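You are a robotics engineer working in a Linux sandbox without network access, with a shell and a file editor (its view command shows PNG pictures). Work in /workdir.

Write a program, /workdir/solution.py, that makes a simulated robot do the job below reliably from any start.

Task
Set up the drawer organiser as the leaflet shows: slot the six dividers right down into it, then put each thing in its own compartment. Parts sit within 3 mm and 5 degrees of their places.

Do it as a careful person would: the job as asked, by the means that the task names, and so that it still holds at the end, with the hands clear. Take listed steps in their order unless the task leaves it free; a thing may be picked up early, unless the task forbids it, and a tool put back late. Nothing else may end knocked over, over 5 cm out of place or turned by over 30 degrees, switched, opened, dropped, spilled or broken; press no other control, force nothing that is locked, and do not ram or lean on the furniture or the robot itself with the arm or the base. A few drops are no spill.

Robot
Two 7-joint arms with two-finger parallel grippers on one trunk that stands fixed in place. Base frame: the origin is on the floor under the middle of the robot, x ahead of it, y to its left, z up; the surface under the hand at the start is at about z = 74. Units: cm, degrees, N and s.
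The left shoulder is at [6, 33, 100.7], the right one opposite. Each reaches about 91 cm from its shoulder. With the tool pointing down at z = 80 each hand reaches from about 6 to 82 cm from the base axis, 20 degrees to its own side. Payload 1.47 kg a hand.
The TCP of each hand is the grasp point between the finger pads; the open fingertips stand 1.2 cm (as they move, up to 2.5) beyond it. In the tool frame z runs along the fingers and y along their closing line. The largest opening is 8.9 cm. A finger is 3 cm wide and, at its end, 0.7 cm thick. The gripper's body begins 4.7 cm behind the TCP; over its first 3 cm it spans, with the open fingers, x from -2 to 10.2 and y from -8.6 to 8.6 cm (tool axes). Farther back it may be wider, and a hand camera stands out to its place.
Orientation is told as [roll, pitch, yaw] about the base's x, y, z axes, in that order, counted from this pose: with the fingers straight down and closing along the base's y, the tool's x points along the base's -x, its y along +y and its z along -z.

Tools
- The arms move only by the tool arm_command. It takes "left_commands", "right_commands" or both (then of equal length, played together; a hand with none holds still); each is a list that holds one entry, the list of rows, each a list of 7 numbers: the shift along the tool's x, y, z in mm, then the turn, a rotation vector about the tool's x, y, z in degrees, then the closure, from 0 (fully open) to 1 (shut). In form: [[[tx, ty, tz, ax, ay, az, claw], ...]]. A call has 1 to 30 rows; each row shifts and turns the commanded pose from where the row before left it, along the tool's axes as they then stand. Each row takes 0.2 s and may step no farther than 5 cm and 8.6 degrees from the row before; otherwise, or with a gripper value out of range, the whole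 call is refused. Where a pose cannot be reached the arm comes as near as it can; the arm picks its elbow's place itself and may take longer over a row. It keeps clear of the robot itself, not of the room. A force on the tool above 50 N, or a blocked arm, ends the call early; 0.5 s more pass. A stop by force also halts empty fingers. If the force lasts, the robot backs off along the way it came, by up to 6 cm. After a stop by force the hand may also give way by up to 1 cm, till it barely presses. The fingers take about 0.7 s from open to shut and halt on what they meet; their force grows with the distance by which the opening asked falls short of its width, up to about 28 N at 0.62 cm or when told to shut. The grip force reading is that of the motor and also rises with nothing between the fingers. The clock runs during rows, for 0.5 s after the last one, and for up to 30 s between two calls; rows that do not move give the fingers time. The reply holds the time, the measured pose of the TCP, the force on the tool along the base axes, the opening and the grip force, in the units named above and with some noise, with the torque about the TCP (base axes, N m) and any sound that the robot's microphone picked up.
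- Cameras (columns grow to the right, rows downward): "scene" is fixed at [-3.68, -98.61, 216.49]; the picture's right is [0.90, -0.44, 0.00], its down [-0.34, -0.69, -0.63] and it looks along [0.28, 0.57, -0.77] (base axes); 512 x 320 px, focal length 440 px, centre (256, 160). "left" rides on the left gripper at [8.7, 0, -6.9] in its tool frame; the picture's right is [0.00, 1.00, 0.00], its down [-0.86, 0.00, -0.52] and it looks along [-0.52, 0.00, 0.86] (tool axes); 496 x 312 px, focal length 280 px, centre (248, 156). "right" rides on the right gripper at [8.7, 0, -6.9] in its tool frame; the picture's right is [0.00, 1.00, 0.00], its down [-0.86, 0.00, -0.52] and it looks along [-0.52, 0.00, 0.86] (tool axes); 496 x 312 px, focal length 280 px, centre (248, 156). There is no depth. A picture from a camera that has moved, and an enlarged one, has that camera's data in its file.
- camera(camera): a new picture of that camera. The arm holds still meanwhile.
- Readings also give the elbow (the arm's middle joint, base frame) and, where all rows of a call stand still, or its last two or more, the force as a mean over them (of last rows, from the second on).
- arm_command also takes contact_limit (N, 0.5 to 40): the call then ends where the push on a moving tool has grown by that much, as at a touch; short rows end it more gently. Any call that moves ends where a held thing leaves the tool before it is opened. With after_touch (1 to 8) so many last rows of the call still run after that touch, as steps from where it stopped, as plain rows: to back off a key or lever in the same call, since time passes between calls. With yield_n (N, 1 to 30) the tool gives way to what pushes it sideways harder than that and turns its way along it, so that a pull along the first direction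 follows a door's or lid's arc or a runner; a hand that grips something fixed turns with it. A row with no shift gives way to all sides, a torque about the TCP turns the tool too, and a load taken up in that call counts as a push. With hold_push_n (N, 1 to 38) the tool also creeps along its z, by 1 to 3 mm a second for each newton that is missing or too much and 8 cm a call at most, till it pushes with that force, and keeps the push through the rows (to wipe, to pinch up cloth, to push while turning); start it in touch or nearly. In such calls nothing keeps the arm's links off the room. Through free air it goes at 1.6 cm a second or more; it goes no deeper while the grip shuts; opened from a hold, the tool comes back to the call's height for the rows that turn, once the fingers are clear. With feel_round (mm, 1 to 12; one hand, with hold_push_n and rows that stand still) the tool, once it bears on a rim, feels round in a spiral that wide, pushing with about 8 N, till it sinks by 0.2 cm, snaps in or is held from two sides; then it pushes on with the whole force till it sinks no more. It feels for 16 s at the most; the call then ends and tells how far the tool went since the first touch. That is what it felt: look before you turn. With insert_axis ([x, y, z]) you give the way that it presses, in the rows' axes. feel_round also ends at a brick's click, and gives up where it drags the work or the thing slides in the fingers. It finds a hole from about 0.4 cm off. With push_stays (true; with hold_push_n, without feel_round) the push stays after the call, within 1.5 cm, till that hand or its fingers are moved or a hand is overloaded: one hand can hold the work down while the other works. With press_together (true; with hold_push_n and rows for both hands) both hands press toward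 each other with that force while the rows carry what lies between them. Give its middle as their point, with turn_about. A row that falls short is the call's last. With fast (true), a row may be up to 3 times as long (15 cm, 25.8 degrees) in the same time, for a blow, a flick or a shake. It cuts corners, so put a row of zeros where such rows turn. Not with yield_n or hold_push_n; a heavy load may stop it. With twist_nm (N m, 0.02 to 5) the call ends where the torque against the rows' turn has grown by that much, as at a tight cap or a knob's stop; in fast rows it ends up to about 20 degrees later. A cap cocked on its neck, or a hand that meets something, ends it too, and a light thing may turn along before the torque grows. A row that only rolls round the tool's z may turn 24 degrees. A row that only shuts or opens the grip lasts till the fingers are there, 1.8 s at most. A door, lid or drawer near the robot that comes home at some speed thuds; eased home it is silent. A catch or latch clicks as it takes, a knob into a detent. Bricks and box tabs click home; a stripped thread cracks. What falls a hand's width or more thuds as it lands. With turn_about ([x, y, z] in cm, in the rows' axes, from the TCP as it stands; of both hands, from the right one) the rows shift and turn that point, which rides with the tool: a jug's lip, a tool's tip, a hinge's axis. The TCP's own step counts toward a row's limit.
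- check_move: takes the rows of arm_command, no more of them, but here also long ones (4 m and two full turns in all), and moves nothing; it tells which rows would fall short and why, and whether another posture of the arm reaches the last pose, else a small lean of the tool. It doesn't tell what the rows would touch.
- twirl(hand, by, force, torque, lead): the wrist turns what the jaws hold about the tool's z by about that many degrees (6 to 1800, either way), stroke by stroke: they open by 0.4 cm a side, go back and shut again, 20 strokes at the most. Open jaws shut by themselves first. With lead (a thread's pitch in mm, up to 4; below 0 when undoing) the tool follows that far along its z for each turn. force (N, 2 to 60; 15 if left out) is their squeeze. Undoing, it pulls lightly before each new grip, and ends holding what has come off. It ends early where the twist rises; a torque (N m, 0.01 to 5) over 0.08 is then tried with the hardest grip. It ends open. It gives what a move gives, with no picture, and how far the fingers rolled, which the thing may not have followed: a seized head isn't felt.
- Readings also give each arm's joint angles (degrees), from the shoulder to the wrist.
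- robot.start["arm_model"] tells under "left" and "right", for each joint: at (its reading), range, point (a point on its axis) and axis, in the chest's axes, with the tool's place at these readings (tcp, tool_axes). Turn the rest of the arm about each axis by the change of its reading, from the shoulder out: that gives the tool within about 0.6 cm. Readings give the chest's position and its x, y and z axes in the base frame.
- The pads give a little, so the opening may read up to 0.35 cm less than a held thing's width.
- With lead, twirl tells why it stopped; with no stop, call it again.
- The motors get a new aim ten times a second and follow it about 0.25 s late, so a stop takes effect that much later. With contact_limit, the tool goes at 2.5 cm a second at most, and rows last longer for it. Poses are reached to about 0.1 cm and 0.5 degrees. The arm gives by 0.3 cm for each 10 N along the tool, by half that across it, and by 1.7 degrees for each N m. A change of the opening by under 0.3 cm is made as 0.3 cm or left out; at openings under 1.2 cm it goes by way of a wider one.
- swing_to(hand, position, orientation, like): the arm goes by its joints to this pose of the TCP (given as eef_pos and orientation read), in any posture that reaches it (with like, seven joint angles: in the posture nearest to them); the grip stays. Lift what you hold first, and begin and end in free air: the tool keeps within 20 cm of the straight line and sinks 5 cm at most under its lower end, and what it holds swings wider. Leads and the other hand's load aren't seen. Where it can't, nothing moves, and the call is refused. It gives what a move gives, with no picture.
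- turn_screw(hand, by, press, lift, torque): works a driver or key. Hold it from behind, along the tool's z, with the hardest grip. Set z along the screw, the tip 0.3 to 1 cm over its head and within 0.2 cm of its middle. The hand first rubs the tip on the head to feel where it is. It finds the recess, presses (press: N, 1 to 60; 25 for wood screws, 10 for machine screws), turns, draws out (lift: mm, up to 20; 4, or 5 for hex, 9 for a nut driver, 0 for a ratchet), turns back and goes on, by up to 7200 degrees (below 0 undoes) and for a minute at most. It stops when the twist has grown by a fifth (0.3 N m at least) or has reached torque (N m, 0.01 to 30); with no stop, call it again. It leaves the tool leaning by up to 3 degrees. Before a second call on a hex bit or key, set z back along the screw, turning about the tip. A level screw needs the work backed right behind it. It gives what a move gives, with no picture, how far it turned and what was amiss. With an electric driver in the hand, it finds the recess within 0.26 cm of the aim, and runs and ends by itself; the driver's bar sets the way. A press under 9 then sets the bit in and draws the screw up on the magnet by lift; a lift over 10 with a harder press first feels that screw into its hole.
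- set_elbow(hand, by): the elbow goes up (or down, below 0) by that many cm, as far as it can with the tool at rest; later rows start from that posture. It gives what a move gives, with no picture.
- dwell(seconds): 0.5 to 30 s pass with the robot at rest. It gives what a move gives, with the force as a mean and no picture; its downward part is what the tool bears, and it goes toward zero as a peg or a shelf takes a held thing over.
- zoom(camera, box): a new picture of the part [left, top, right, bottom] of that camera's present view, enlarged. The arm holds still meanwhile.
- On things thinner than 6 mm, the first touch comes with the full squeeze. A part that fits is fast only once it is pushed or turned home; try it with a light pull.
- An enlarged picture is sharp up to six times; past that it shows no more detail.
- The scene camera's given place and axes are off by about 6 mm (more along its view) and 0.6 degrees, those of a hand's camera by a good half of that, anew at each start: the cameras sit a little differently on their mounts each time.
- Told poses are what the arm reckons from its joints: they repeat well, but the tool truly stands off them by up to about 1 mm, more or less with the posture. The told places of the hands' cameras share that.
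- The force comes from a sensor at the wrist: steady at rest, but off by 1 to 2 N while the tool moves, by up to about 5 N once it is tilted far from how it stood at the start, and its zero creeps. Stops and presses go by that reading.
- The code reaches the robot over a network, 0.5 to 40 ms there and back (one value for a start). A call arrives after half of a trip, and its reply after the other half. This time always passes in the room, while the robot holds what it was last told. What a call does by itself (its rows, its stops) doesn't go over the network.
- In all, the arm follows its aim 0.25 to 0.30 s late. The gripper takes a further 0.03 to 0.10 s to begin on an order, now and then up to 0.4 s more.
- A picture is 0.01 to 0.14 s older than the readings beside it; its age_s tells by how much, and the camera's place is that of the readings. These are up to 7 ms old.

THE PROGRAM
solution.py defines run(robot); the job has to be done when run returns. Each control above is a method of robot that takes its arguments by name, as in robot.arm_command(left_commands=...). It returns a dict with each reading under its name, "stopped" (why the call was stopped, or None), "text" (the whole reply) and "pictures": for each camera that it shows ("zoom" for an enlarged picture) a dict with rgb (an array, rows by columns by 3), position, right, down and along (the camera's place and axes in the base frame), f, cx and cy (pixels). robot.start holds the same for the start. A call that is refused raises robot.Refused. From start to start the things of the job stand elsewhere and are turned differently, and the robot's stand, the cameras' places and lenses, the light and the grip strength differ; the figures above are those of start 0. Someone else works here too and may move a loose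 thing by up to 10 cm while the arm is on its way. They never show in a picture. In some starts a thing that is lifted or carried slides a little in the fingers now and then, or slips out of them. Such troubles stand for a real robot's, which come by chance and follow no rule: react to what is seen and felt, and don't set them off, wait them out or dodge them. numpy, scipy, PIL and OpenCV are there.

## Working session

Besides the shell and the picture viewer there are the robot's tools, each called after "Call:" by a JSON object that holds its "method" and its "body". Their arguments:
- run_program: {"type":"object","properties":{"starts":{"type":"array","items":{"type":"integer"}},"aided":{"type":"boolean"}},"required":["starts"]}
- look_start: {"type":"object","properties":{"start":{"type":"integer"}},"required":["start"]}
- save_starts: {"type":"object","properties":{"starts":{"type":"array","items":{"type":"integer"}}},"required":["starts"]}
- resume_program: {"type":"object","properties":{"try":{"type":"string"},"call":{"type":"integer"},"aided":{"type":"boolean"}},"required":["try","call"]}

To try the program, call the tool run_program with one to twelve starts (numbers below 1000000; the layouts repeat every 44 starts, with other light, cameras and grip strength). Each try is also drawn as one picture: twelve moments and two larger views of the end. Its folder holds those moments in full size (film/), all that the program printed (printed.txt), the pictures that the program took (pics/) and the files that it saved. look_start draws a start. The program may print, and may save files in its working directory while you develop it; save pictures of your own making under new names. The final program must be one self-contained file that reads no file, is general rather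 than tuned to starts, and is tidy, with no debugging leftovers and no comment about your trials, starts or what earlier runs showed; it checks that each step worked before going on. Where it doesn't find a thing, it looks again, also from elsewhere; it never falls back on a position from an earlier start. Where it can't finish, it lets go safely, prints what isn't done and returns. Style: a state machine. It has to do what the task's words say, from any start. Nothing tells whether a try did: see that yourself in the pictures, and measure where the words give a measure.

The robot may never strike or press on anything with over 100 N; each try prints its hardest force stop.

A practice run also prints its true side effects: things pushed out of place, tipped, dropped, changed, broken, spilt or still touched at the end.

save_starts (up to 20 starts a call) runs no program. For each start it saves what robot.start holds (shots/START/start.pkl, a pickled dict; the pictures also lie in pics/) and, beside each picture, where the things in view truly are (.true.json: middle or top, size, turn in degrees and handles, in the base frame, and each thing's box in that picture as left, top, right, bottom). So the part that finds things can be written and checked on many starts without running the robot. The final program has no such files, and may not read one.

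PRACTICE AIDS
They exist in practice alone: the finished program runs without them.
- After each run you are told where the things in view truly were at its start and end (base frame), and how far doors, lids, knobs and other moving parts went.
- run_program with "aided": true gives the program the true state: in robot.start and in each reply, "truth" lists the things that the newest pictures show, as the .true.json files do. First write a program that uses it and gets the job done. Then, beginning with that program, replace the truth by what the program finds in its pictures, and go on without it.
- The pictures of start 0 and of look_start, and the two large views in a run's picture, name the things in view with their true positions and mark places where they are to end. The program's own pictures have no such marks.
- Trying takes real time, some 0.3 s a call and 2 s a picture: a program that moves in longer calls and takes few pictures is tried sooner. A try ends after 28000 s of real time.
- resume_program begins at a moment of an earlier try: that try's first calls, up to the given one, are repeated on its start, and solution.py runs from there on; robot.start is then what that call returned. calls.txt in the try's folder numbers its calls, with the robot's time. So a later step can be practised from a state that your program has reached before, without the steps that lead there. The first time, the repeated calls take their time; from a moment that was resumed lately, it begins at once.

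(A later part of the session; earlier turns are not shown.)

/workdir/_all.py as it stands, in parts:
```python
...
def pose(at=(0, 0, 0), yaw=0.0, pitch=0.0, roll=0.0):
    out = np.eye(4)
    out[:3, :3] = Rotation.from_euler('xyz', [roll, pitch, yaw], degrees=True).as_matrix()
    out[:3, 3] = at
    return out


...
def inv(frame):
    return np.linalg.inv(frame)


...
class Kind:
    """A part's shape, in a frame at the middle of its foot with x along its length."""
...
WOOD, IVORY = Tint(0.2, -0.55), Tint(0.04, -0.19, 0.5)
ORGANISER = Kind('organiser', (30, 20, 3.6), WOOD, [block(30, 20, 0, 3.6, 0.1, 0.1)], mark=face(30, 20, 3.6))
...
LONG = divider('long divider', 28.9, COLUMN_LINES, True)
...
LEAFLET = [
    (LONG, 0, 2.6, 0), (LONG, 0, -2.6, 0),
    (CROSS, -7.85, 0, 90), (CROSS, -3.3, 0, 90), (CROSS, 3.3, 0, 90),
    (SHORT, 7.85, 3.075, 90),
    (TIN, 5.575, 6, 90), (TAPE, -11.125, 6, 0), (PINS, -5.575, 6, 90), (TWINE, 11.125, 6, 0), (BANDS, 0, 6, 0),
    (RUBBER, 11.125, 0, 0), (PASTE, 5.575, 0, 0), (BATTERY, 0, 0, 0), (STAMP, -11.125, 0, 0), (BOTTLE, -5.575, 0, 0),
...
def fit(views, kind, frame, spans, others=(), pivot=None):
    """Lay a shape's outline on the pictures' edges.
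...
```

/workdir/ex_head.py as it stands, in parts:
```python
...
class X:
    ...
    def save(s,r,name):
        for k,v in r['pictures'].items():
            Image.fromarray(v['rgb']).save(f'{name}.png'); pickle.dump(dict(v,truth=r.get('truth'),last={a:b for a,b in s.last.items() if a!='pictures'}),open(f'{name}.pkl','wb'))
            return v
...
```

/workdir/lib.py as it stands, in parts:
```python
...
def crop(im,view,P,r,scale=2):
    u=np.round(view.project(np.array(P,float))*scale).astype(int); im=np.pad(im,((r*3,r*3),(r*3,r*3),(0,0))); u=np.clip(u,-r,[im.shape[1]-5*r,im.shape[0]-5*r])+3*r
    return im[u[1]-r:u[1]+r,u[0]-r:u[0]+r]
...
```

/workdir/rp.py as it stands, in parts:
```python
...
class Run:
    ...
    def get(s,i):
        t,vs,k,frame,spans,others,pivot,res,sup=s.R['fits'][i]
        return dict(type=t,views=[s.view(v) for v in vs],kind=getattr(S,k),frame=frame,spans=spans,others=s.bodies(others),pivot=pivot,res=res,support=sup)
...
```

```bash
cd /workdir && python rp.py x1 009_start0 91 92 94+95 96+97 98 102+103 009_start8 $(grep "in hand" runs/009_start8/log.txt | sed 's/^c[0-9]* f\([0-9]*\).*/\1/' | awk '{print $1-1"+"$1}' | sed -n '1p;7p;9p;11p;13p;15p'); grep -E "in hand|checked|gripped|release" runs/009_start8/log.txt | sed -n '7,$p' | cut -d' ' -f2- | sed 's/in hand <[^>]*> ->//; s/ 0.00|0.0 0.0//' | cut -c1-170
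```

```text
f88 gripped 3.72 3.70 21.30 [0.30 0.70 0.90]
f90  <-0.48 0.01 4.48|-179.4 4.2 179.77> 0.82 157  grid <-0.27 -0.14 0.25> 0.71 520
f90    release 1.10
f92  <-0.36 -0.00 4.38|-179.5 3.5 179.77> 0.84 126  grid <-0.05 -0.17 0.34> 0.63 302
f92    release 1.20
f93 checked <-0.39 -0.18 0.66> 0.93 65 
f96 gripped 5.21 5.20 21.60 [-0.10 0.00 0.40]
f98  <0.02 0.01 4.38|179.8 -0.1 30.20> 0.79 269  grid <-0.20 -0.11 0.34> 0.70 304
f98    release 0.10
f100  <0.04 0.01 4.35|179.7 -0.1 30.20> 0.79 239  grid <-0.26 -0.13 0.41> 0.74 338
f100    release 0.10
f101 checked <-0.04 -0.09 0.00> 0.62 201 
f104 gripped 5.04 5.20 19.10 [-0.10 0.90 0.90]
f106  <0.07 0.01 4.38|-179.9 -1.0 0.14> 0.74 254  grid <-0.17 -0.14 0.13> 0.65 486
f106    release 1.30
f108  <0.16 -0.01 4.31|-179.5 -0.5 0.14> 0.73 243  grid <0.05 -0.20 0.28> 0.69 310
f108    release 1.40
f109 checked <-0.02 -0.14 0.00> 0.74 187 
f112 gripped 3.59 3.60 22.80 [0.10 0.70 0.70]
f114  <-0.15 -0.01 5.20|-179.9 -0.2 0.15> 0.88 408  grid <-0.19 -0.13 0.22> 0.68 514
f114    release 0.30
f116  <-0.12 -0.01 5.18|-179.8 -0.1 0.15> 0.87 368  grid <-0.13 -0.19 0.24> 0.66 439
f116    release 0.30
f117 checked <0.10 -0.01 0.40> 0.86 341 
f120 gripped 5.17 5.20 19.70 [-0.30 0.00 0.30]
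f122  <-0.22 -0.00 5.65|-179.3 -1.6 -14.71> 0.67 243  grid <-0.21 -0.11 0.20> 0.72 480
f122    release 0.20
f124  <0.06 0.03 5.52|179.5 0.7 -14.70> 0.64 227  grid <0.08 -0.17 0.06> 0.73 402
f124    release 0.20
f125 checked <-0.01 -0.04 0.00> 0.69 182 
f128 gripped 3.49 3.60 19.40 [0.10 -0.30 0.80]
f130  <-0.21 -0.01 3.68|-179.9 -1.6 0.21> 0.89 75 TRUE-[-0.05 0.21 0.16] yaw -0 tilt 0 grid <0.11 0.06 -0.28> 0.66 315
f130    release 1.80
f132  <-0.20 -0.01 3.69|-179.9 -1.1 0.21> 0.97 75 TRUE-[-0.05 0.17 0.15] yaw 0 tilt 2 grid <-0.12 -0.06 0.43> 0.67 428
f132    release 1.80
f133 checked <-0.10 0.02 1.44> 0.86 58 TRUE-[-0.01 0.26 0.10] yaw 1 tilt 0
f136 gripped 3.57 3.60 19.60 [0.00 0.20 1.00]
f138  <-0.15 -0.06 6.46|180.0 1.6 -14.60> 0.77 169 TRUE-[0.29 -0.16 0.22] yaw 0 tilt 2 grid <0.00 -0.12 0.26> 0.66 649
f138    release 0.10
f140  <-0.17 -0.06 6.44|-179.8 1.3 -14.59> 0.76 144 TRUE-[0.31 -0.08 0.19] yaw 0 tilt 0 grid <-0.26 -0.16 0.25> 0.68 527
f140    release 0.10
f141 checked <0.00 0.24 0.00> 0.78 132 TRUE-[0.35 -0.09 0.10] yaw 0 tilt 0
f144 gripped 3.00 3.00 22.60 [0.00 -0.30 0.90]
f146  <-0.07 -0.06 5.96|-179.5 -0.6 0.10> 0.87 182 TRUE-[-0.03 0.10 0.01] yaw -0 tilt 0 grid <0.12 -0.02 0.05> 0.70 406
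f146    release 0.10
```

View /workdir/pics/v.png

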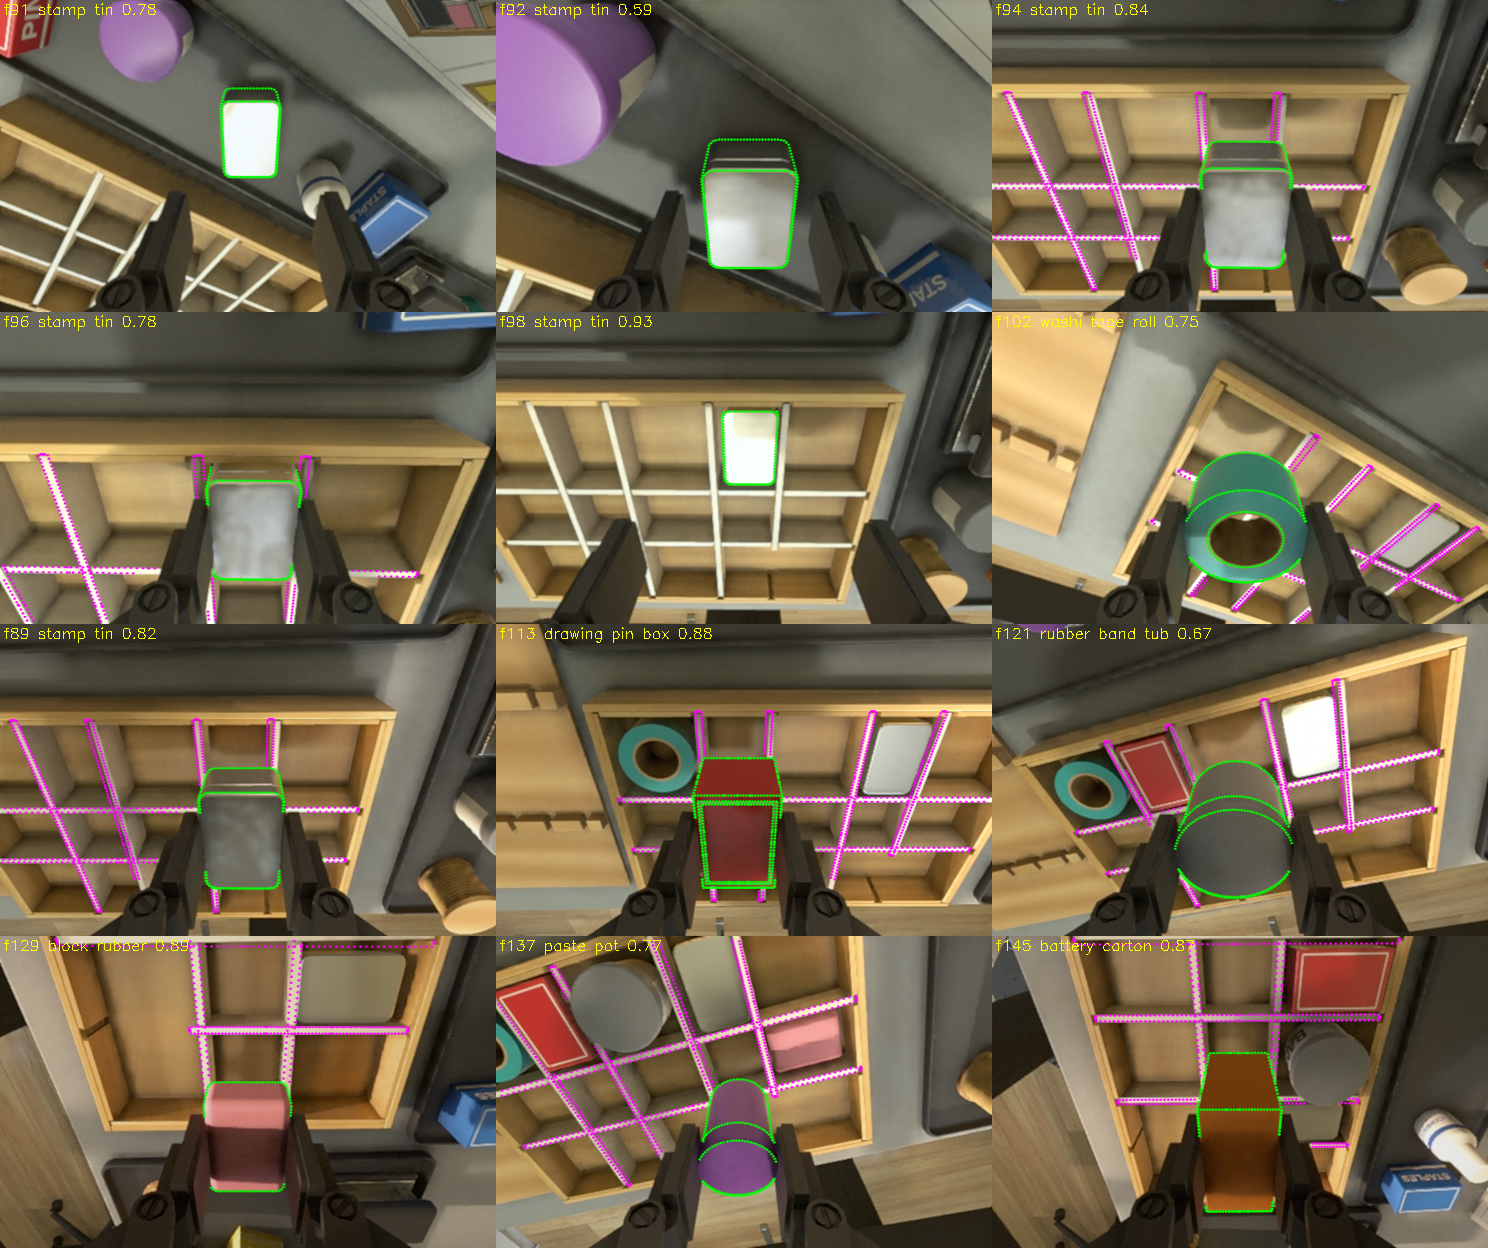

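```bash
cd /workdir && python - <<'E'
from PIL import Image
im=Image.open('runs/009_start8/film.png'); print(im.size)
w,h=im.size
im.crop((0,int(h*.55),w,h)).save('pics/v.png')
E
cat > t12.py <<'E'
from rp import *
# lateral offsets of each divider in check views, against the rim fitted in the same view
out=[]
for name in ('009_start8','009_start0'):
    r=Run(name)
    for i,f in enumerate(r.R['fits']):
        if f[2]=='GRID':
            g=r.get(i); v=g['views'][0]
            if v.eye[2]<90: continue
            b=fit([v],ORGANISER,g['frame'],(.5,.5,0,0,0,1),g['others'])
            if max(b.doubt[:2])>.02: continue
            row=[]
            for k,u,w,t in LEAFLET[:6]:
                G=b.frame@pose((u,w,0.5),t); kk=Kind('x',k.size,IVORY,[k.mark]); a=fit([v],kk,G,(0,.4,0,0,0,0),g['others'])
                row.append((inv(b.frame)@a.frame)[1 if k is LONG else 0,3] if a.points>25 else np.nan)
            out.append(row)
out=np.array(out); print(len(out),np.nanmedian(out,0),np.nanstd(out,0))
E
python t12.py
```

```text
(1280, 1000)
9 [ 2.58 -2.59 -7.99 -3.22  3.16  7.96] [0.01 0.03 0.03 0.03 0.03 0.04]
```

View /workdir/pics/v.png

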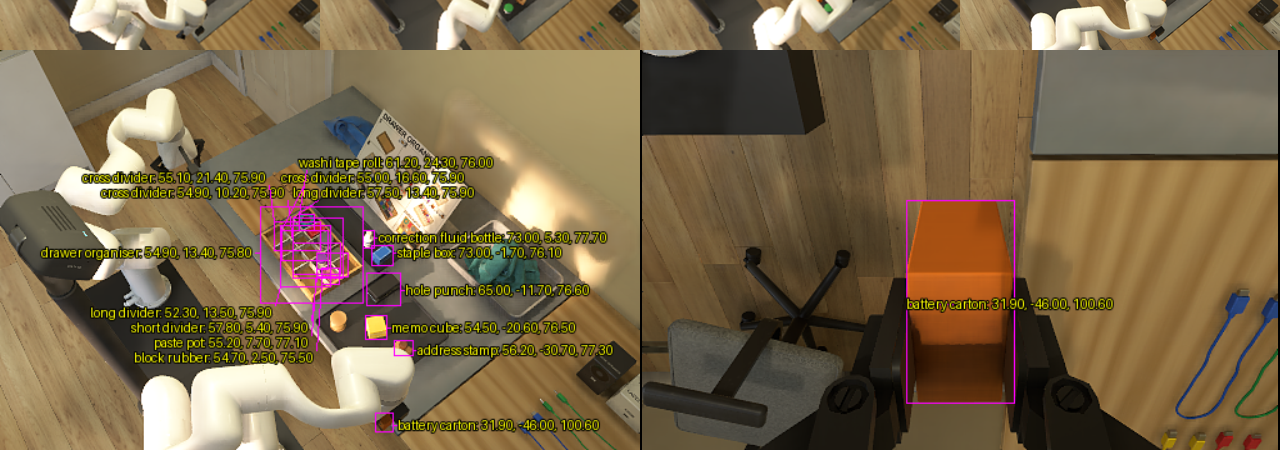

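```bash
cd /workdir && ls && wc -l src/*.py && cat src/a_head.py src/b_shapes.py src/c_kinds.py
```

```text
_all.py
build.py
cal008.pkl
cal1.py
dev_tail.py
ex_head.py
found008.pkl
lib.py
mont.py
ov.py
pics
rp.py
runs
shots
solution.py
src
start0
t10.py
t11.py
t12.py
t2.py
t3.py
t4.py
t5.py
t6.py
t7.py
t8.py
t9.py
t_cal.py
tail_collect.py
   65 src/a_head.py
   87 src/b_shapes.py
   96 src/c_kinds.py
  268 src/d_vision.py
   53 src/e_calib.py
  170 src/f_arm.py
   95 src/g_plan.py
  359 src/h_job.py
 1193 total
"""Set up the drawer organiser as its leaflet shows: six dividers, then fourteen things.

Units are cm, degrees and N. A pose is a 4x4 matrix. Every part is known by its shape; the hand
cameras find it by its colour and outline, and the same outline fit tells how it lies in the fingers
and how it sits in the organiser. A state machine takes the parts in the leaflet's order.
"""
import copy
import itertools
from dataclasses import dataclass, field
from enum import Enum, auto

import cv2
import numpy as np
from scipy.ndimage import gaussian_filter1d
from scipy.optimize import least_squares
from scipy.spatial.transform import Rotation


# ---------------------------------------------------------------- poses

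def pose(at=(0, 0, 0), yaw=0.0, pitch=0.0, roll=0.0):
    out = np.eye(4)
    out[:3, :3] = Rotation.from_euler('xyz', [roll, pitch, yaw], degrees=True).as_matrix()
    out[:3, 3] = at
    return out


def twist(six):
    """The pose of a shift (first three numbers) and a rotation vector (last three)."""
    out = pose(six[:3])
    out[:3, :3] = Rotation.from_rotvec(six[3:6], degrees=True).as_matrix()
    return out


def inv(frame):
    return np.linalg.inv(frame)


def put(frame, points):
    return np.asarray(points, float) @ frame[:3, :3].T + frame[:3, 3]


def yaw_of(frame):
    return float(np.degrees(np.arctan2(frame[1, 0], frame[0, 0])))


def tilt_of(frame):
    return float(np.degrees(np.arccos(np.clip(frame[2, 2], -1, 1))))


def wrap(angle, period=360.0):
    return (angle + period / 2) % period - period / 2


def heading(angle):
    return np.array([np.cos(np.radians(angle)), np.sin(np.radians(angle)), 0.0])


def norm(vector):
    return float(np.linalg.norm(vector))


UP = np.array([0.0, 0.0, 1.0])
FINGERS_DOWN = np.diag([-1.0, 1.0, -1.0, 1.0])


# ---------------------------------------------------------------- shapes

def ring(a, b, z, corner=0.0):
    """A rectangle with half sizes a and b and round corners (a circle where corner = a = b)."""
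    steps = 1 if corner <= 0 else 4 if corner < 0.7 else 13
    turns = np.concatenate([np.linspace(q, q + 1, steps) for q in range(4)]) * np.pi / 2
    signs = np.repeat([[1, 1], [-1, 1], [-1, -1], [1, -1]], steps, axis=0)
    flat = signs * [a - corner, b - corner] + corner * np.column_stack([np.cos(turns), np.sin(turns)])
    return np.column_stack([flat, np.full(len(flat), z)])


class Solid:
    """A convex body, or (with a normal) the edges of a flat face. A hole has the part's colour outside."""

    WAYS = np.vstack([[np.array(way) / norm(way) for way in itertools.product((-1, 0, 1), repeat=3) if any(way)],
                      [heading(22.5 + 45 * k) for k in range(8)]])

    def __init__(self, points, normal=None, hole=False, ways=WAYS):
        self.points, self.normal, self.hole, self.ways = np.asarray(points, float), normal, hole, ways
        self.extent = (self.points @ ways.T).max(0)

    def moved(self, frame):
        normal = None if self.normal is None else frame[:3, :3] @ self.normal
        return Solid(put(frame, self.points), normal, self.hole, self.ways @ frame[:3, :3].T)

    def distance(self, points):
        return (points @ self.ways.T - self.extent).max(-1)

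    def hides(self, points, eye, margin):
        """Which of the points the body, grown by the margin, hides from the eye."""
        if self.normal is not None:
            return np.zeros(len(points), bool)
        room = margin + self.extent - points @ self.ways.T
        rate = (eye - points) @ self.ways.T
        cross = room / np.where(np.abs(rate) < 1e-9, 1e-9, rate)
        enter = np.where(rate <= -1e-9, cross, 0).max(1)
        return np.maximum(enter, 0) < np.where(rate > -1e-9, cross, 1).min(1)


def block(length, width, low, high, corner=0.0, bevel=0.0):
    rings = []
    for angle in np.radians([0, 30, 60, 90] if bevel else [0]):
        inset, rise = bevel * (1 - np.cos(angle)), bevel * (1 - np.sin(angle))
        for z in (low + rise, high - rise):
            rings.append(ring(length / 2 - inset, width / 2 - inset, z, max(corner, bevel) - inset))
    return Solid(np.vstack(rings))


def turned(*profile):
    """A body of revolution from (diameter, height) pairs."""
    return Solid(np.vstack([ring(d / 2, d / 2, z, d / 2) for d, z in profile]))


def face(length, width, z, corner=0.0, hole=False):
    return Solid(ring(length / 2, width / 2, z, corner), UP, hole)


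def disc(diameter, z, hole=False):
    return face(diameter, diameter, z, diameter / 2, hole)


def carton(length, width, height):
    return [face(length, width, height), block(length, width, 0, height)]


def tub(diameter, height, lid):
    return [disc(diameter - 0.1, height), turned((diameter, height - lid), (diameter, height - 0.1)),
            turned((diameter - 0.2, 0.1), (diameter - 0.2, height - lid))]


OPEN = 8.88
ON_EDGE = pose(roll=90)
FINGER = [block(2.8, 3.6, -0.2, 0.0, 0.25).moved(pose((0, 0, -1.93)) @ ON_EDGE),
          block(3.0, 3.8, -0.7, -0.2, 0.3).moved(pose((0, 0, -1.9)) @ ON_EDGE),
          block(1.5, 3.0, -1.25, -0.7, 0.4).moved(pose((0, 0, -2.35)) @ ON_EDGE),
          block(2.4, 4.0, -1.8, 0.0).moved(pose((0, 0, -5.7)) @ ON_EDGE)]


def tip_of(opening):
    """How far the fingertips stand beyond the TCP: the fingers swing on 5.5 cm links."""
    return float(np.sqrt(5.5 ** 2 - (opening / 2 - 0.895) ** 2) - 3.005)


def finger_frames(opening):
    return [pose((0, side * opening / 2, tip_of(opening)), yaw=90 - 90 * side) for side in (1, -1)]



# ---------------------------------------------------------------- the parts

@dataclass(frozen=True)
class Tint:
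    """A colour as log(red / green) and log(blue / green), with the range of its brightness."""
    red: float
    blue: float
    darkest: float = 0.15
    brightest: float = 1.0


@dataclass(eq=False)
class Kind:
    """A part's shape, in a frame at the middle of its foot with x along its length."""
    name: str
    size: tuple
    tint: Tint
    solids: list
    period: float = 180.0      # the turn after which it looks the same; 0 for a round thing
    depth: float = 0.8         # how far below its top the fingertips go
    grips: dict = None         # the width between the pads, by the tool's turn against the part
    mark: Solid = None         # the outline from above by which it is searched

    def __post_init__(self):
        length, width, _ = self.size
        self.grips = self.grips or ({0: width, 90: length} if self.period == 180 else {0: width})
        self.mark = self.mark or self.solids[0]


TABLE = 74.0
TRAY = 0.4
FLOOR = 0.4
RACK = 0.6
SHEET, BLADE, NOTCH, CHAMFER = 0.4, 2.8, 0.46, 0.15
COLUMN_LINES = (-7.85, -3.3, 3.3, 7.85)
ROW_LINES = (-2.6, 2.6)

WOOD, IVORY = Tint(0.2, -0.55), Tint(0.04, -0.19, 0.5)
ORGANISER = Kind('organiser', (30, 20, 3.6), WOOD, [block(30, 20, 0, 3.6, 0.1, 0.1)], mark=face(30, 20, 3.6))
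WALLS = [block(*size, 0, 3.6).moved(pose(side * np.array(at))) for side in (-1, 1)
         for size, at in (((30, 0.8), (0, 9.6, 0)), ((0.8, 20), (14.6, 0, 0)))]


def divider(name, length, notches, notches_up, period=180.0):
    cuts = sorted([-length / 2 + CHAMFER, length / 2 - CHAMFER] +
                  [x + side * (NOTCH / 2 + CHAMFER) for x in notches * notches_up for side in (-1, 1)])
    tops = [face(b - a, SHEET, BLADE).moved(pose(((a + b) / 2, 0, 0))) for a, b in zip(cuts[::2], cuts[1::2])]
    slits = [face(NOTCH, BLADE / 2, SHEET / 2, hole=True).moved(pose((x, 0, BLADE * (0.25 + 0.5 * notches_up)), roll=roll))
             for x in notches for roll in (-90, 90)]
    return Kind(name, (length, SHEET, BLADE), IVORY, [block(length, SHEET, 0, BLADE), *tops, *slits], period, 1.8,
                {0: SHEET}, face(length, SHEET, BLADE))


LONG = divider('long divider', 28.9, COLUMN_LINES, True)
CROSS = divider('cross divider', 18.9, ROW_LINES, False)
SHORT = divider('short divider', 12.75, (-5.675, -0.475), False, 360.0)
DIVIDERS = (LONG, CROSS, SHORT)

TAPE = Kind('washi tape roll', (5.2, 5.2, 3.0), Tint(-0.84, -0.13),
            [disc(5.2, 3.0), turned((5.2, 0), (5.2, 3.0)), disc(3.15, 3.0, hole=True)], 0)
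PRINTED_BOX = [*carton(5.6, 3.6, 3.4), face(5.02, 3.28, 3.4, hole=True), face(4.72, 2.98, 3.4)]
PINS = Kind('drawing pin box', (5.6, 3.6, 3.4), Tint(1.12, -0.18), PRINTED_BOX)
BANDS = Kind('rubber band tub', (5.2, 5.2, 4.6), Tint(0.02, -0.12, 0.35), tub(5.2, 4.6, 0.9), 0, 1.3)
TIN = Kind('stamp tin', (5.7, 3.7, 2.4), Tint(0.03, -0.22, 0.3), [face(5.6, 3.6, 2.4, 0.45), block(5.7, 3.7, 0, 2.35, 0.5)])
TWINE = Kind('twine spool', (5.0, 5.0, 4.6), Tint(0.24, -0.51, 0.3),
             [disc(4.9, 4.6), turned((5.0, 4.2), (5.0, 4.55)), turned((4.6, 0.4), (4.6, 4.2)), turned((5.0, 0), (5.0, 0.4))], 0, 1.3)
STAMP = Kind('address stamp', (5.2, 3.8, 5.8), Tint(0.26, -0.48),
             [face(5.1, 3.7, 1.9), block(5.2, 3.8, 0.3, 1.9, bevel=0.15), turned((1.6, 1.9), (1.4, 3.4)),
              turned((1.4, 3.4), (2.6, 4.6), (2.6, 5.3), (2.3, 5.65), (1.6, 5.8))], 180, 1.7, dict.fromkeys(range(0, 180, 30), 2.6))
BOTTLE = Kind('correction fluid bottle', (3.2, 3.2, 6.6), Tint(0.01, -0.11, 0.6),
              [turned((3.2, 0.1), (3.2, 3.6), (2.2, 4.1)), turned((2.0, 4.1), (1.85, 6.6))], 0, 1.8, {0: 1.95}, disc(3.2, 3.4))
BATTERY = Kind('battery carton', (5.6, 3.0, 5.2), Tint(0.5, -0.82), carton(5.6, 3.0, 5.2), 180, 1.7)
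PASTE = Kind('paste pot', (3.6, 3.6, 5.2), Tint(0.49, 0.55), tub(3.6, 5.2, 1.1), 0, 1.5)
RUBBER = Kind('block rubber', (5.2, 3.6, 2.0), Tint(0.46, -0.03), [block(5.2, 3.6, 0, 2.0, bevel=0.35)], 180, 1.0,
              mark=face(5.2, 3.6, 1.6, 0.35))
MEMO = Kind('memo cube', (5.1, 5.1, 4.2), Tint(0.07, -0.95), carton(5.1, 5.1, 4.2), 90, 0.9)
STAPLES = Kind('staple box', (5.6, 3.6, 3.4), Tint(-0.55, 0.41), PRINTED_BOX)
CLIPS = Kind('paper clip tub', (5.2, 5.2, 4.0), Tint(-0.69, -0.66), tub(5.2, 4.0, 0.9), 0)
PUNCH = Kind('hole punch', (9.8, 5.0, 4.4), Tint(0.04, -0.17, 0.0),
             [block(9.6, 4.6, 3.2, 4.4, bevel=0.35), block(9.8, 5.0, 0, 0.9, bevel=0.3), face(9.0, 4.2, 1.05)], 180, 1.3,
             {0: 4.6}, face(9.5, 4.4, 4.15, 0.35))

# The leaflet, step by step: each part with its place and turn in the organiser, whose x points to
# the robot's right and whose y points away from it. Within a step the low things come first, since
# the fingers need the room beside them.
LEAFLET = [
    (LONG, 0, 2.6, 0), (LONG, 0, -2.6, 0),
    (CROSS, -7.85, 0, 90), (CROSS, -3.3, 0, 90), (CROSS, 3.3, 0, 90),
    (SHORT, 7.85, 3.075, 90),
    (TIN, 5.575, 6, 90), (TAPE, -11.125, 6, 0), (PINS, -5.575, 6, 90), (TWINE, 11.125, 6, 0), (BANDS, 0, 6, 0),
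    (RUBBER, 11.125, 0, 0), (PASTE, 5.575, 0, 0), (BATTERY, 0, 0, 0), (STAMP, -11.125, 0, 0), (BOTTLE, -5.575, 0, 0),
    (STAPLES, -5.575, -6, 90), (CLIPS, 0, -6, 0), (MEMO, -11.125, -6, 0), (PUNCH, 8.85, -6, 0)]
SEARCH_ORDER = [CROSS, LONG, SHORT, MEMO, STAPLES, PINS, CLIPS, PASTE, TAPE, BATTERY, RUBBER, TWINE, STAMP, BOTTLE, BANDS, TIN, PUNCH]
GRID = Kind('grid', ORGANISER.size, IVORY, [kind.mark.moved(pose((u, v, FLOOR), turn)) for kind, u, v, turn in LEAFLET[:6]])
```

```bash
cd /workdir && cat src/d_vision.py src/e_calib.py
```

```text
# ---------------------------------------------------------------- seeing

CAMERA_TILT = 31.14
CAMERA_MOUNT = pose((8.676, 0, -6.928), pitch=-CAMERA_TILT) @ pose(yaw=90)
STEP = 0.5


class View:
    """A hand camera's picture with the tool's pose and the error of the camera's mount."""

    def __init__(self, picture, tcp, opening, mount_error):
        self.rgb = np.asarray(picture['rgb'], np.float32)[..., :3] / 255
        self.lab = cv2.cvtColor(self.rgb, cv2.COLOR_RGB2Lab)
        self.size = np.array(self.rgb.shape[1::-1])
        self.focal, self.centre = picture['f'], np.array([picture['cx'], picture['cy']]) - 0.5
        axes = Rotation.from_matrix(np.column_stack([picture['right'], picture['down'], picture['along']]))
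        self.tool = pose(tcp)
        self.tool[:3, :3] = axes.as_matrix() @ CAMERA_MOUNT[:3, :3].T
        self.opening = opening
        self.covers = [(FINGER, self.tool @ frame) for frame in finger_frames(opening)]
        self.likenesses = {}
        self.mount(mount_error)

    def mount(self, error):
        self.camera = self.tool @ twist(error) @ CAMERA_MOUNT
        self.eye = self.camera[:3, 3]

    def project(self, points):
        local = (points - self.eye) @ self.camera[:3, :3]
        return local[..., :2] / np.maximum(local[..., 2:], 0.5) * self.focal + self.centre

    def inside(self, pixels, margin=2):
        return ((pixels >= margin) & (pixels <= self.size - 1 - margin)).all(-1)

    def hidden(self, points, bodies, margin):
        out = np.zeros(len(points), bool)
        for solids, frame in bodies:
            back = inv(frame)
            local, eye = put(back, points), put(back, self.eye)
            for solid in solids:
                out |= solid.hides(local, eye, margin)
        return out

    def sample(self, image, pixels):
        flat = pixels.reshape(len(pixels), -1, 2).astype(np.float32)
        out = cv2.remap(image, flat, None, cv2.INTER_LINEAR, borderMode=cv2.BORDER_REPLICATE)
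        return out.reshape(pixels.shape[:-1] + image.shape[2:])

    def likeness(self, tint):
        """How well each pixel has the tint, from 0 to 1."""
        if tint not in self.likenesses:
            logs, bright = np.log(cv2.GaussianBlur(self.rgb, (0, 0), 0.6) + 0.047), self.rgb.max(2)
            off = np.hypot(logs[..., 0] - logs[..., 1] - tint.red, logs[..., 2] - logs[..., 1] - tint.blue)
            spread = 0.12 + 0.12 * np.hypot(tint.red, tint.blue + 0.15)
            lit = np.clip(2.5 * bright / max(tint.darkest, 1e-3) - 1.5, 0, 1) * np.clip(3 - 2 * bright / tint.brightest, 0, 1)
            self.likenesses[tint] = (np.exp(-0.5 * (off / spread) ** 2) * lit).astype(np.float32)
        return self.likenesses[tint]

    def free_pixels(self):
        """1 where nothing of the hands is in the way."""
        free = np.zeros(self.size[::-1], np.float32)
        free[3:-3, 3:-3] = 1
        for solids, frame in self.covers:
            for solid in solids:
                hull = cv2.convexHull(self.project(put(frame, solid.points)).clip(-3000, 3000).astype(np.int32))
                cv2.fillConvexPoly(free, hull, 0)
        return cv2.erode(free, np.ones((7, 7)))


def outline(view, solids, frame, others):
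    """Points of a shape (in its own frame) that show as edges, with their outward normals in the picture."""
    eye = put(inv(frame), view.eye)
    found, normals = [np.zeros((0, 3))], [np.zeros((0, 2))]
    for solid in solids:
        sight = eye - solid.points[0]
        if solid.normal is not None and sight @ solid.normal < 0.25 * norm(sight):
            continue
        world = put(frame, solid.points)
        depth = (world - view.eye) @ view.camera[:3, 2]
        if depth.min() < 1:
            continue
        pixels = view.project(world)
        first = cv2.convexHull(pixels.astype(np.float32), returnPoints=False).ravel()
        second = np.roll(first, -1)
        along = pixels[second] - pixels[first]
        length = np.maximum(np.linalg.norm(along, axis=1), 1e-6)
        ends = np.cumsum(length)
        marks = np.arange(1.0, ends[-1], np.clip(ends[-1] / 130, 3.0, 6.0))
        if len(first) <= 6:
            marks = np.concatenate([marks, *[(ends - share * length)[length > 2.5] for share in (0.35, 0.5, 0.65)]])
        edge = np.searchsorted(ends, marks)
        share = 1 - (ends[edge] - marks) / length[edge]
        a, b = first[edge], second[edge]
        share = (share / depth[b] / (share / depth[b] + (1 - share) / depth[a]))[:, None]
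        points = solid.points[a] * (1 - share) + solid.points[b] * share
        keep = ~view.hidden(put(frame, points), [([other for other in solids if other is not solid], frame)], -0.06)
        found.append(points[keep])
        normals.append((along[edge, ::-1] * [1, -1] / length[edge, None])[keep] * (-1 if solid.hole else 1))
    points, normals = np.vstack(found), np.vstack(normals)
    world = put(frame, points)
    keep = view.inside(view.project(world)) & ~view.hidden(world, others, 0.12)
    return points[keep], normals[keep]


def edge_strength(view, pixels, normals, tint, reach):
    """How sharply the colour changes at offsets along each normal, and how well the tint ends there."""
    offsets = np.arange(-reach - 2, reach + 2 + STEP / 2, STEP)
    line = pixels[:, None] + normals[:, None] * offsets[:, None]
    beside = (normals[:, ::-1] * [1, -1])[:, None, None] * np.array([-1.2, 0, 1.2])[:, None]
    colours = view.sample(view.lab, line[:, :, None] + beside).mean(2)
    slope = gaussian_filter1d(colours, 0.8 / STEP, axis=1, order=1) / STEP
    alike, trim = view.sample(view.likeness(tint), line), int(2 / STEP)
    ends = 0.3 + 0.7 * alike[:, :-2 * trim] * (1 - 0.7 * alike[:, 2 * trim:])
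    return np.linalg.norm(slope, axis=2)[:, trim:-trim], ends


def nearest_edges(view, pixels, normals, tint, reach):
    """The offset of the best edge near each point, and a weight from 0 (none) to 1 (clear)."""
    strength, ends = edge_strength(view, pixels, normals, tint, reach)
    offsets = np.linspace(-reach, reach, strength.shape[1])[1:-1]
    before, here, after = strength[:, :-2], strength[:, 1:-1], strength[:, 2:]
    weight = np.where((here >= before) & (here > after), here ** 2 / (here ** 2 + 1.5 ** 2), 0)
    best = (weight * np.sqrt(here) * ends[:, 1:-1] * np.exp(-2 * (offsets / reach) ** 2)).argmax(1)
    before, here, after, weight = (a[np.arange(len(best)), best] for a in (before, here, after, weight))
    fine = 0.5 * (before - after) / np.minimum(before - 2 * here + after, -1e-6)
    return offsets[best] + STEP * np.clip(fine, -0.5, 0.5), weight


@dataclass
class Fit:
    frame: np.ndarray
    support: float = 0.0
    points: int = 0
    doubt: np.ndarray = field(default_factory=lambda: np.full(6, np.inf))

    def good(self, support=0.55):
        return self.points >= 30 and self.support >= support


def best_cell(strengths, ends, slopes, spans, reach):
    """Try a grid of changes of pose and give the one that lays the outline on the most edges."""
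    swing = np.percentile(np.abs(slopes), 85, axis=0) * spans
    ways = np.argsort(-swing)[:3]
    pitch = max(1.0, (np.prod(2 * swing[ways] + 1) / 25000) ** (1 / 3))
    counts = 2 * np.round(swing[ways] / pitch).astype(int) + 1
    grid = np.array(list(itertools.product(*[np.linspace(-1, 1, n) * (n > 1) for n in counts])))
    score = gaussian_filter1d(ends * strengths / (strengths + 4), 0.5 * pitch / STEP, axis=1)
    score -= 0.5 * gaussian_filter1d(score, 4 * pitch / STEP, axis=1)
    total = np.zeros(len(grid))
    moves = (grid * spans[ways]).astype(np.float32)
    for row, slope in zip(score, slopes[:, ways].astype(np.float32)):
        total += row.take(((moves @ slope + reach) / STEP + 0.5).astype(int), mode='clip')
    change = np.zeros(6)
    change[ways] = moves[(total * (1 - 0.04 * (grid ** 2).sum(1))).argmax()]
    return change


def fit(views, kind, frame, spans, others=(), pivot=None):
    """Lay a shape's outline on the pictures' edges.

    The spans tell how far it may shift and turn along each axis of the pivot (its own frame if none).
    """
    spans = np.asarray(spans, float)
    free = np.flatnonzero(spans)
    pivot = frame if pivot is None else pivot
    local = inv(pivot) @ frame
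    change, result = np.zeros(6), Fit(frame)
    for reach in (None, 3.0, 2.5, 2.0, 2.0):
        frame = pivot @ twist(change) @ local
        seen = []
        for view in views:
            points, normals = outline(view, kind.solids, frame, [*others, *view.covers])
            if len(points):
                pixels = view.project(put(frame, points))
                slopes = np.zeros((len(points), 6))
                for way in free:
                    nudged = pivot @ twist(change + 0.01 * np.eye(6)[way]) @ local
                    slopes[:, way] = ((view.project(put(nudged, points)) - pixels) * normals).sum(1) / 0.01
                seen.append((view, pixels, normals, slopes))
        if sum(len(item[1]) for item in seen) < 12:
            return Fit(frame)
        slopes = np.vstack([item[3] for item in seen])
        if reach is None:
            reach = float(np.ceil(min(np.percentile(np.abs(slopes) @ spans, 90), 90))) + 2
            edges = np.hstack([edge_strength(*item[:3], kind.tint, reach) for item in seen])
            change = best_cell(*edges, slopes, spans, reach)
            continue
        offsets, clear = np.hstack([nearest_edges(*item[:3], kind.tint, reach) for item in seen])
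        slopes, step, pull = slopes[:, free], np.zeros(len(free)), 1 / spans[free] ** 2
        for _ in range(5):
            weights = clear / (1 + ((offsets - slopes @ step) / (0.3 * reach)) ** 2) ** 2
            normal = slopes.T @ (slopes * weights[:, None]) + np.diag(pull)
            step = np.linalg.solve(normal, slopes.T @ (weights * offsets) - pull * change[free])
        change[free] += step
        doubt = np.zeros(6)
        doubt[free] = np.sqrt(np.diag(np.linalg.inv(normal)))
        support = float(np.mean(clear * np.exp(-((offsets - slopes @ step) / 1.3) ** 4)))
        result = Fit(pivot @ twist(change) @ local, support, len(offsets), doubt)
    return result



CELL = 0.2


def top_maps(views, tint, plane):
    """The tint's likeness and the edges' direction (as a doubled angle) on a level plane, as a mean of the views."""
    total, count = np.zeros((3, *plane.shape[:2]), np.float32), np.zeros(plane.shape[:2], np.float32)
    for view in views:
        pixels = view.project(plane)
        sight = view.eye - plane
        seen = view.sample(view.free_pixels(), pixels) * (sight[..., 2] > 0.8 * np.hypot(sight[..., 0], sight[..., 1]))
        if seen.any():
            lab = view.sample(view.lab, pixels)
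            dx, dy = cv2.Sobel(lab, -1, 0, 1) / 8, cv2.Sobel(lab, -1, 1, 0) / 8
            xx, yy, xy = (dx * dx).sum(2), (dy * dy).sum(2), (dx * dy).sum(2)
            scale = 1 / (xx + yy + 2.0 ** 2)
            total += seen * np.array([view.sample(view.likeness(tint), pixels), (xx - yy) * scale, 2 * xy * scale])
            count += seen
    return total / (count + 0.3)


def templates(mark, yaw):
    """What top_maps shows of an outline: its colour against the surroundings, and its edges.

    For a thin strip, edges that run on past its ends count against it.
    """
    half_size = mark.points.max(0)
    longer = mark.points * [1 + 3 * (half_size[1] < 0.5) / half_size[0], 1, 1]
    half = np.ceil(np.abs(put(pose(yaw=yaw), longer)).max(0)[:2] / CELL).astype(int) + 6
    drawn = []
    for points in (mark.points, longer):
        fill = np.zeros(4 * (2 * half + 1), np.float32)
        corners = put(pose(yaw=yaw), points)[:, :2] / CELL + half
        cv2.fillConvexPoly(fill, np.round((corners + 0.5)[:, ::-1] * 4 - 0.5).astype(np.int32), 1)
        fill = cv2.resize(fill, None, fx=0.25, fy=0.25, interpolation=cv2.INTER_AREA)
        dx, dy = cv2.Sobel(fill, -1, 0, 1), cv2.Sobel(fill, -1, 1, 0)
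        drawn.append(np.array([fill, dx * dx - dy * dy, 2 * dx * dy, dx * dx + dy * dy]))
    own, beyond = drawn[0], drawn[1] - drawn[0]
    around = cv2.dilate(own[0], np.ones((9, 9))) - own[0]
    return own[0] / own[0].sum() - 0.5 * around / around.sum(), *(own[1:3] - 1.5 * beyond[1:3]) / own[3].sum()


def search(views, kind, area, level, yaws, others=(), count=3):
    """The likeliest fits of a part that stands on a level within an area, away from the other bodies."""
    xs, ys = np.arange(*area[:2], CELL), np.arange(*area[2:], CELL)
    plane = np.dstack(np.broadcast_arrays(xs[:, None], ys, level + kind.mark.points[0, 2]))
    maps = top_maps(views, kind.tint, plane)
    for solids, frame in others:
        shadow = np.vstack([put(frame, solid.points) for solid in solids])[:, :2]
        taken = np.zeros(plane.shape[:2], np.uint8)
        cv2.fillConvexPoly(taken, cv2.convexHull(np.round((shadow - plane[0, 0, :2]) / CELL)[:, ::-1].astype(np.int32)), 1)
        maps[:, cv2.dilate(taken, np.ones((3, 3))) > 0] = 0
    scores = []
    for yaw in yaws:
        colour, *edges = [cv2.filter2D(a, -1, b, borderType=cv2.BORDER_CONSTANT) for a, b in zip(maps, templates(kind.mark, yaw))]
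        scores.append(np.maximum(colour, 0) ** 0.7 * np.maximum(sum(edges), 0))
    score, turn, found = np.max(scores, axis=0), np.argmax(scores, axis=0), []
    for _ in range(count):
        cell = np.unravel_index(score.argmax(), score.shape)
        if found and score[cell] < 0.5 * found[0][0]:
            break
        spin = 0 if kind.period == 0 else min(8, 40 / kind.size[0])
        guess = pose((*plane[cell][:2], level), yaws[turn[cell]])
        found.append((float(score[cell]), fit(views, kind, guess, (0.5, 0.5, 0, 0, 0, spin), others)))
        score[np.hypot(xs[:, None] - xs[cell[0]], ys - ys[cell[1]]) < 2] = 0
    return sorted(found, key=lambda item: -item[0] * item[1].support)


DARK = Tint(0.08, -0.2, 0.0, 0.2)


def finger_shift(view):
    """How far the fingers seem to stand off their place, along the tool's axes, before the mount is known."""
    bare = copy.copy(view)
    bare.covers = []
    pads = Kind('pads', (0, 0, 0), DARK, [solid.moved(frame) for frame in finger_frames(view.opening) for solid in FINGER[:2]])
    return (inv(view.tool) @ fit([bare], pads, view.tool, (0.9, 0.9, 0.9, 0, 0, 0)).frame)[:3, 3]


def calibrate(views, box):
    """The error of a camera's mount and the organiser's pose, from the fingers and the organiser's outline.

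    The unknowns: the mount (6), the organiser (4), how far blur moves each kind of edge (2), and
    for each view how far the tool stands off its told place (3).
    """
    spread = np.r_[[0.4] * 3, [0.5] * 3, 3, 3, 0.3, 5, 0.4, 0.4, [0.04] * 3 * len(views)]
    x = np.zeros(len(spread))

    def bodies(x, k):
        views[k].mount(x[:6])
        return [(ORGANISER.solids, pose(x[12 + 3 * k:15 + 3 * k]) @ box @ pose(x[6:9], yaw=x[9])), *views[k].covers]

    def residuals(x):
        frames, out = [bodies(x, k) for k in range(len(views))], []
        for k, body, points, normals, pixels, weights in matches:
            gap = ((pixels - views[k].project(put(frames[k][body][1], points))) * normals).sum(1) - x[10 + (body > 0)]
            out.append(weights * np.sign(gap) * np.sqrt(np.log1p((gap / soft) ** 2)))
        return np.concatenate([*out, x / spread])

    x[:3] = -np.median([finger_shift(view) for view in views], axis=0)
    bodies_seen = [fit([view], ORGANISER, bodies(x, k)[0][1], (1.5, 1.5, 0, 0, 0, 3)).frame for k, view in enumerate(views)]
    for reach in (4.0, 4.0, 3.0, 2.0, 2.0):
        matches, soft = [], 0.25 * reach if bodies_seen is None else 3.0
        for k, view in enumerate(views):
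            for body, (solids, frame) in enumerate(bodies(x, k)):
                frame = frame if body or bodies_seen is None else bodies_seen[k]
                points, normals = outline(view, solids, frame, [] if body else view.covers)
                keep = (points[:, 2] > -1.5) & (np.abs(points[:, 1]) < 0.75) if body else points[:, 2] > 2
                if keep.any():
                    pixels = view.project(put(frame, points[keep]))
                    offsets, clear = nearest_edges(view, pixels, normals[keep], DARK if body else WOOD, reach)
                    weights = np.sqrt(clear) * (0.4 if body else 0.8)
                    matches.append((k, body, points[keep], normals[keep], pixels + normals[keep] * offsets[:, None], weights))
        x, bodies_seen = least_squares(residuals, x, x_scale=spread, max_nfev=6).x, None
    gaps = residuals(x)[:-len(x)]
    weights = np.concatenate([match[5] for match in matches])
    support = float(np.mean((weights > 0.3) & (np.abs(gaps) < 1.2 * weights)))
    note('calibrated', x[:6], x[10:12], 'jitter', x[12:].std(), 'support', support)  #dbg
    return x[:6], Fit(box @ pose(x[6:9], yaw=x[9]), support, len(gaps))
```

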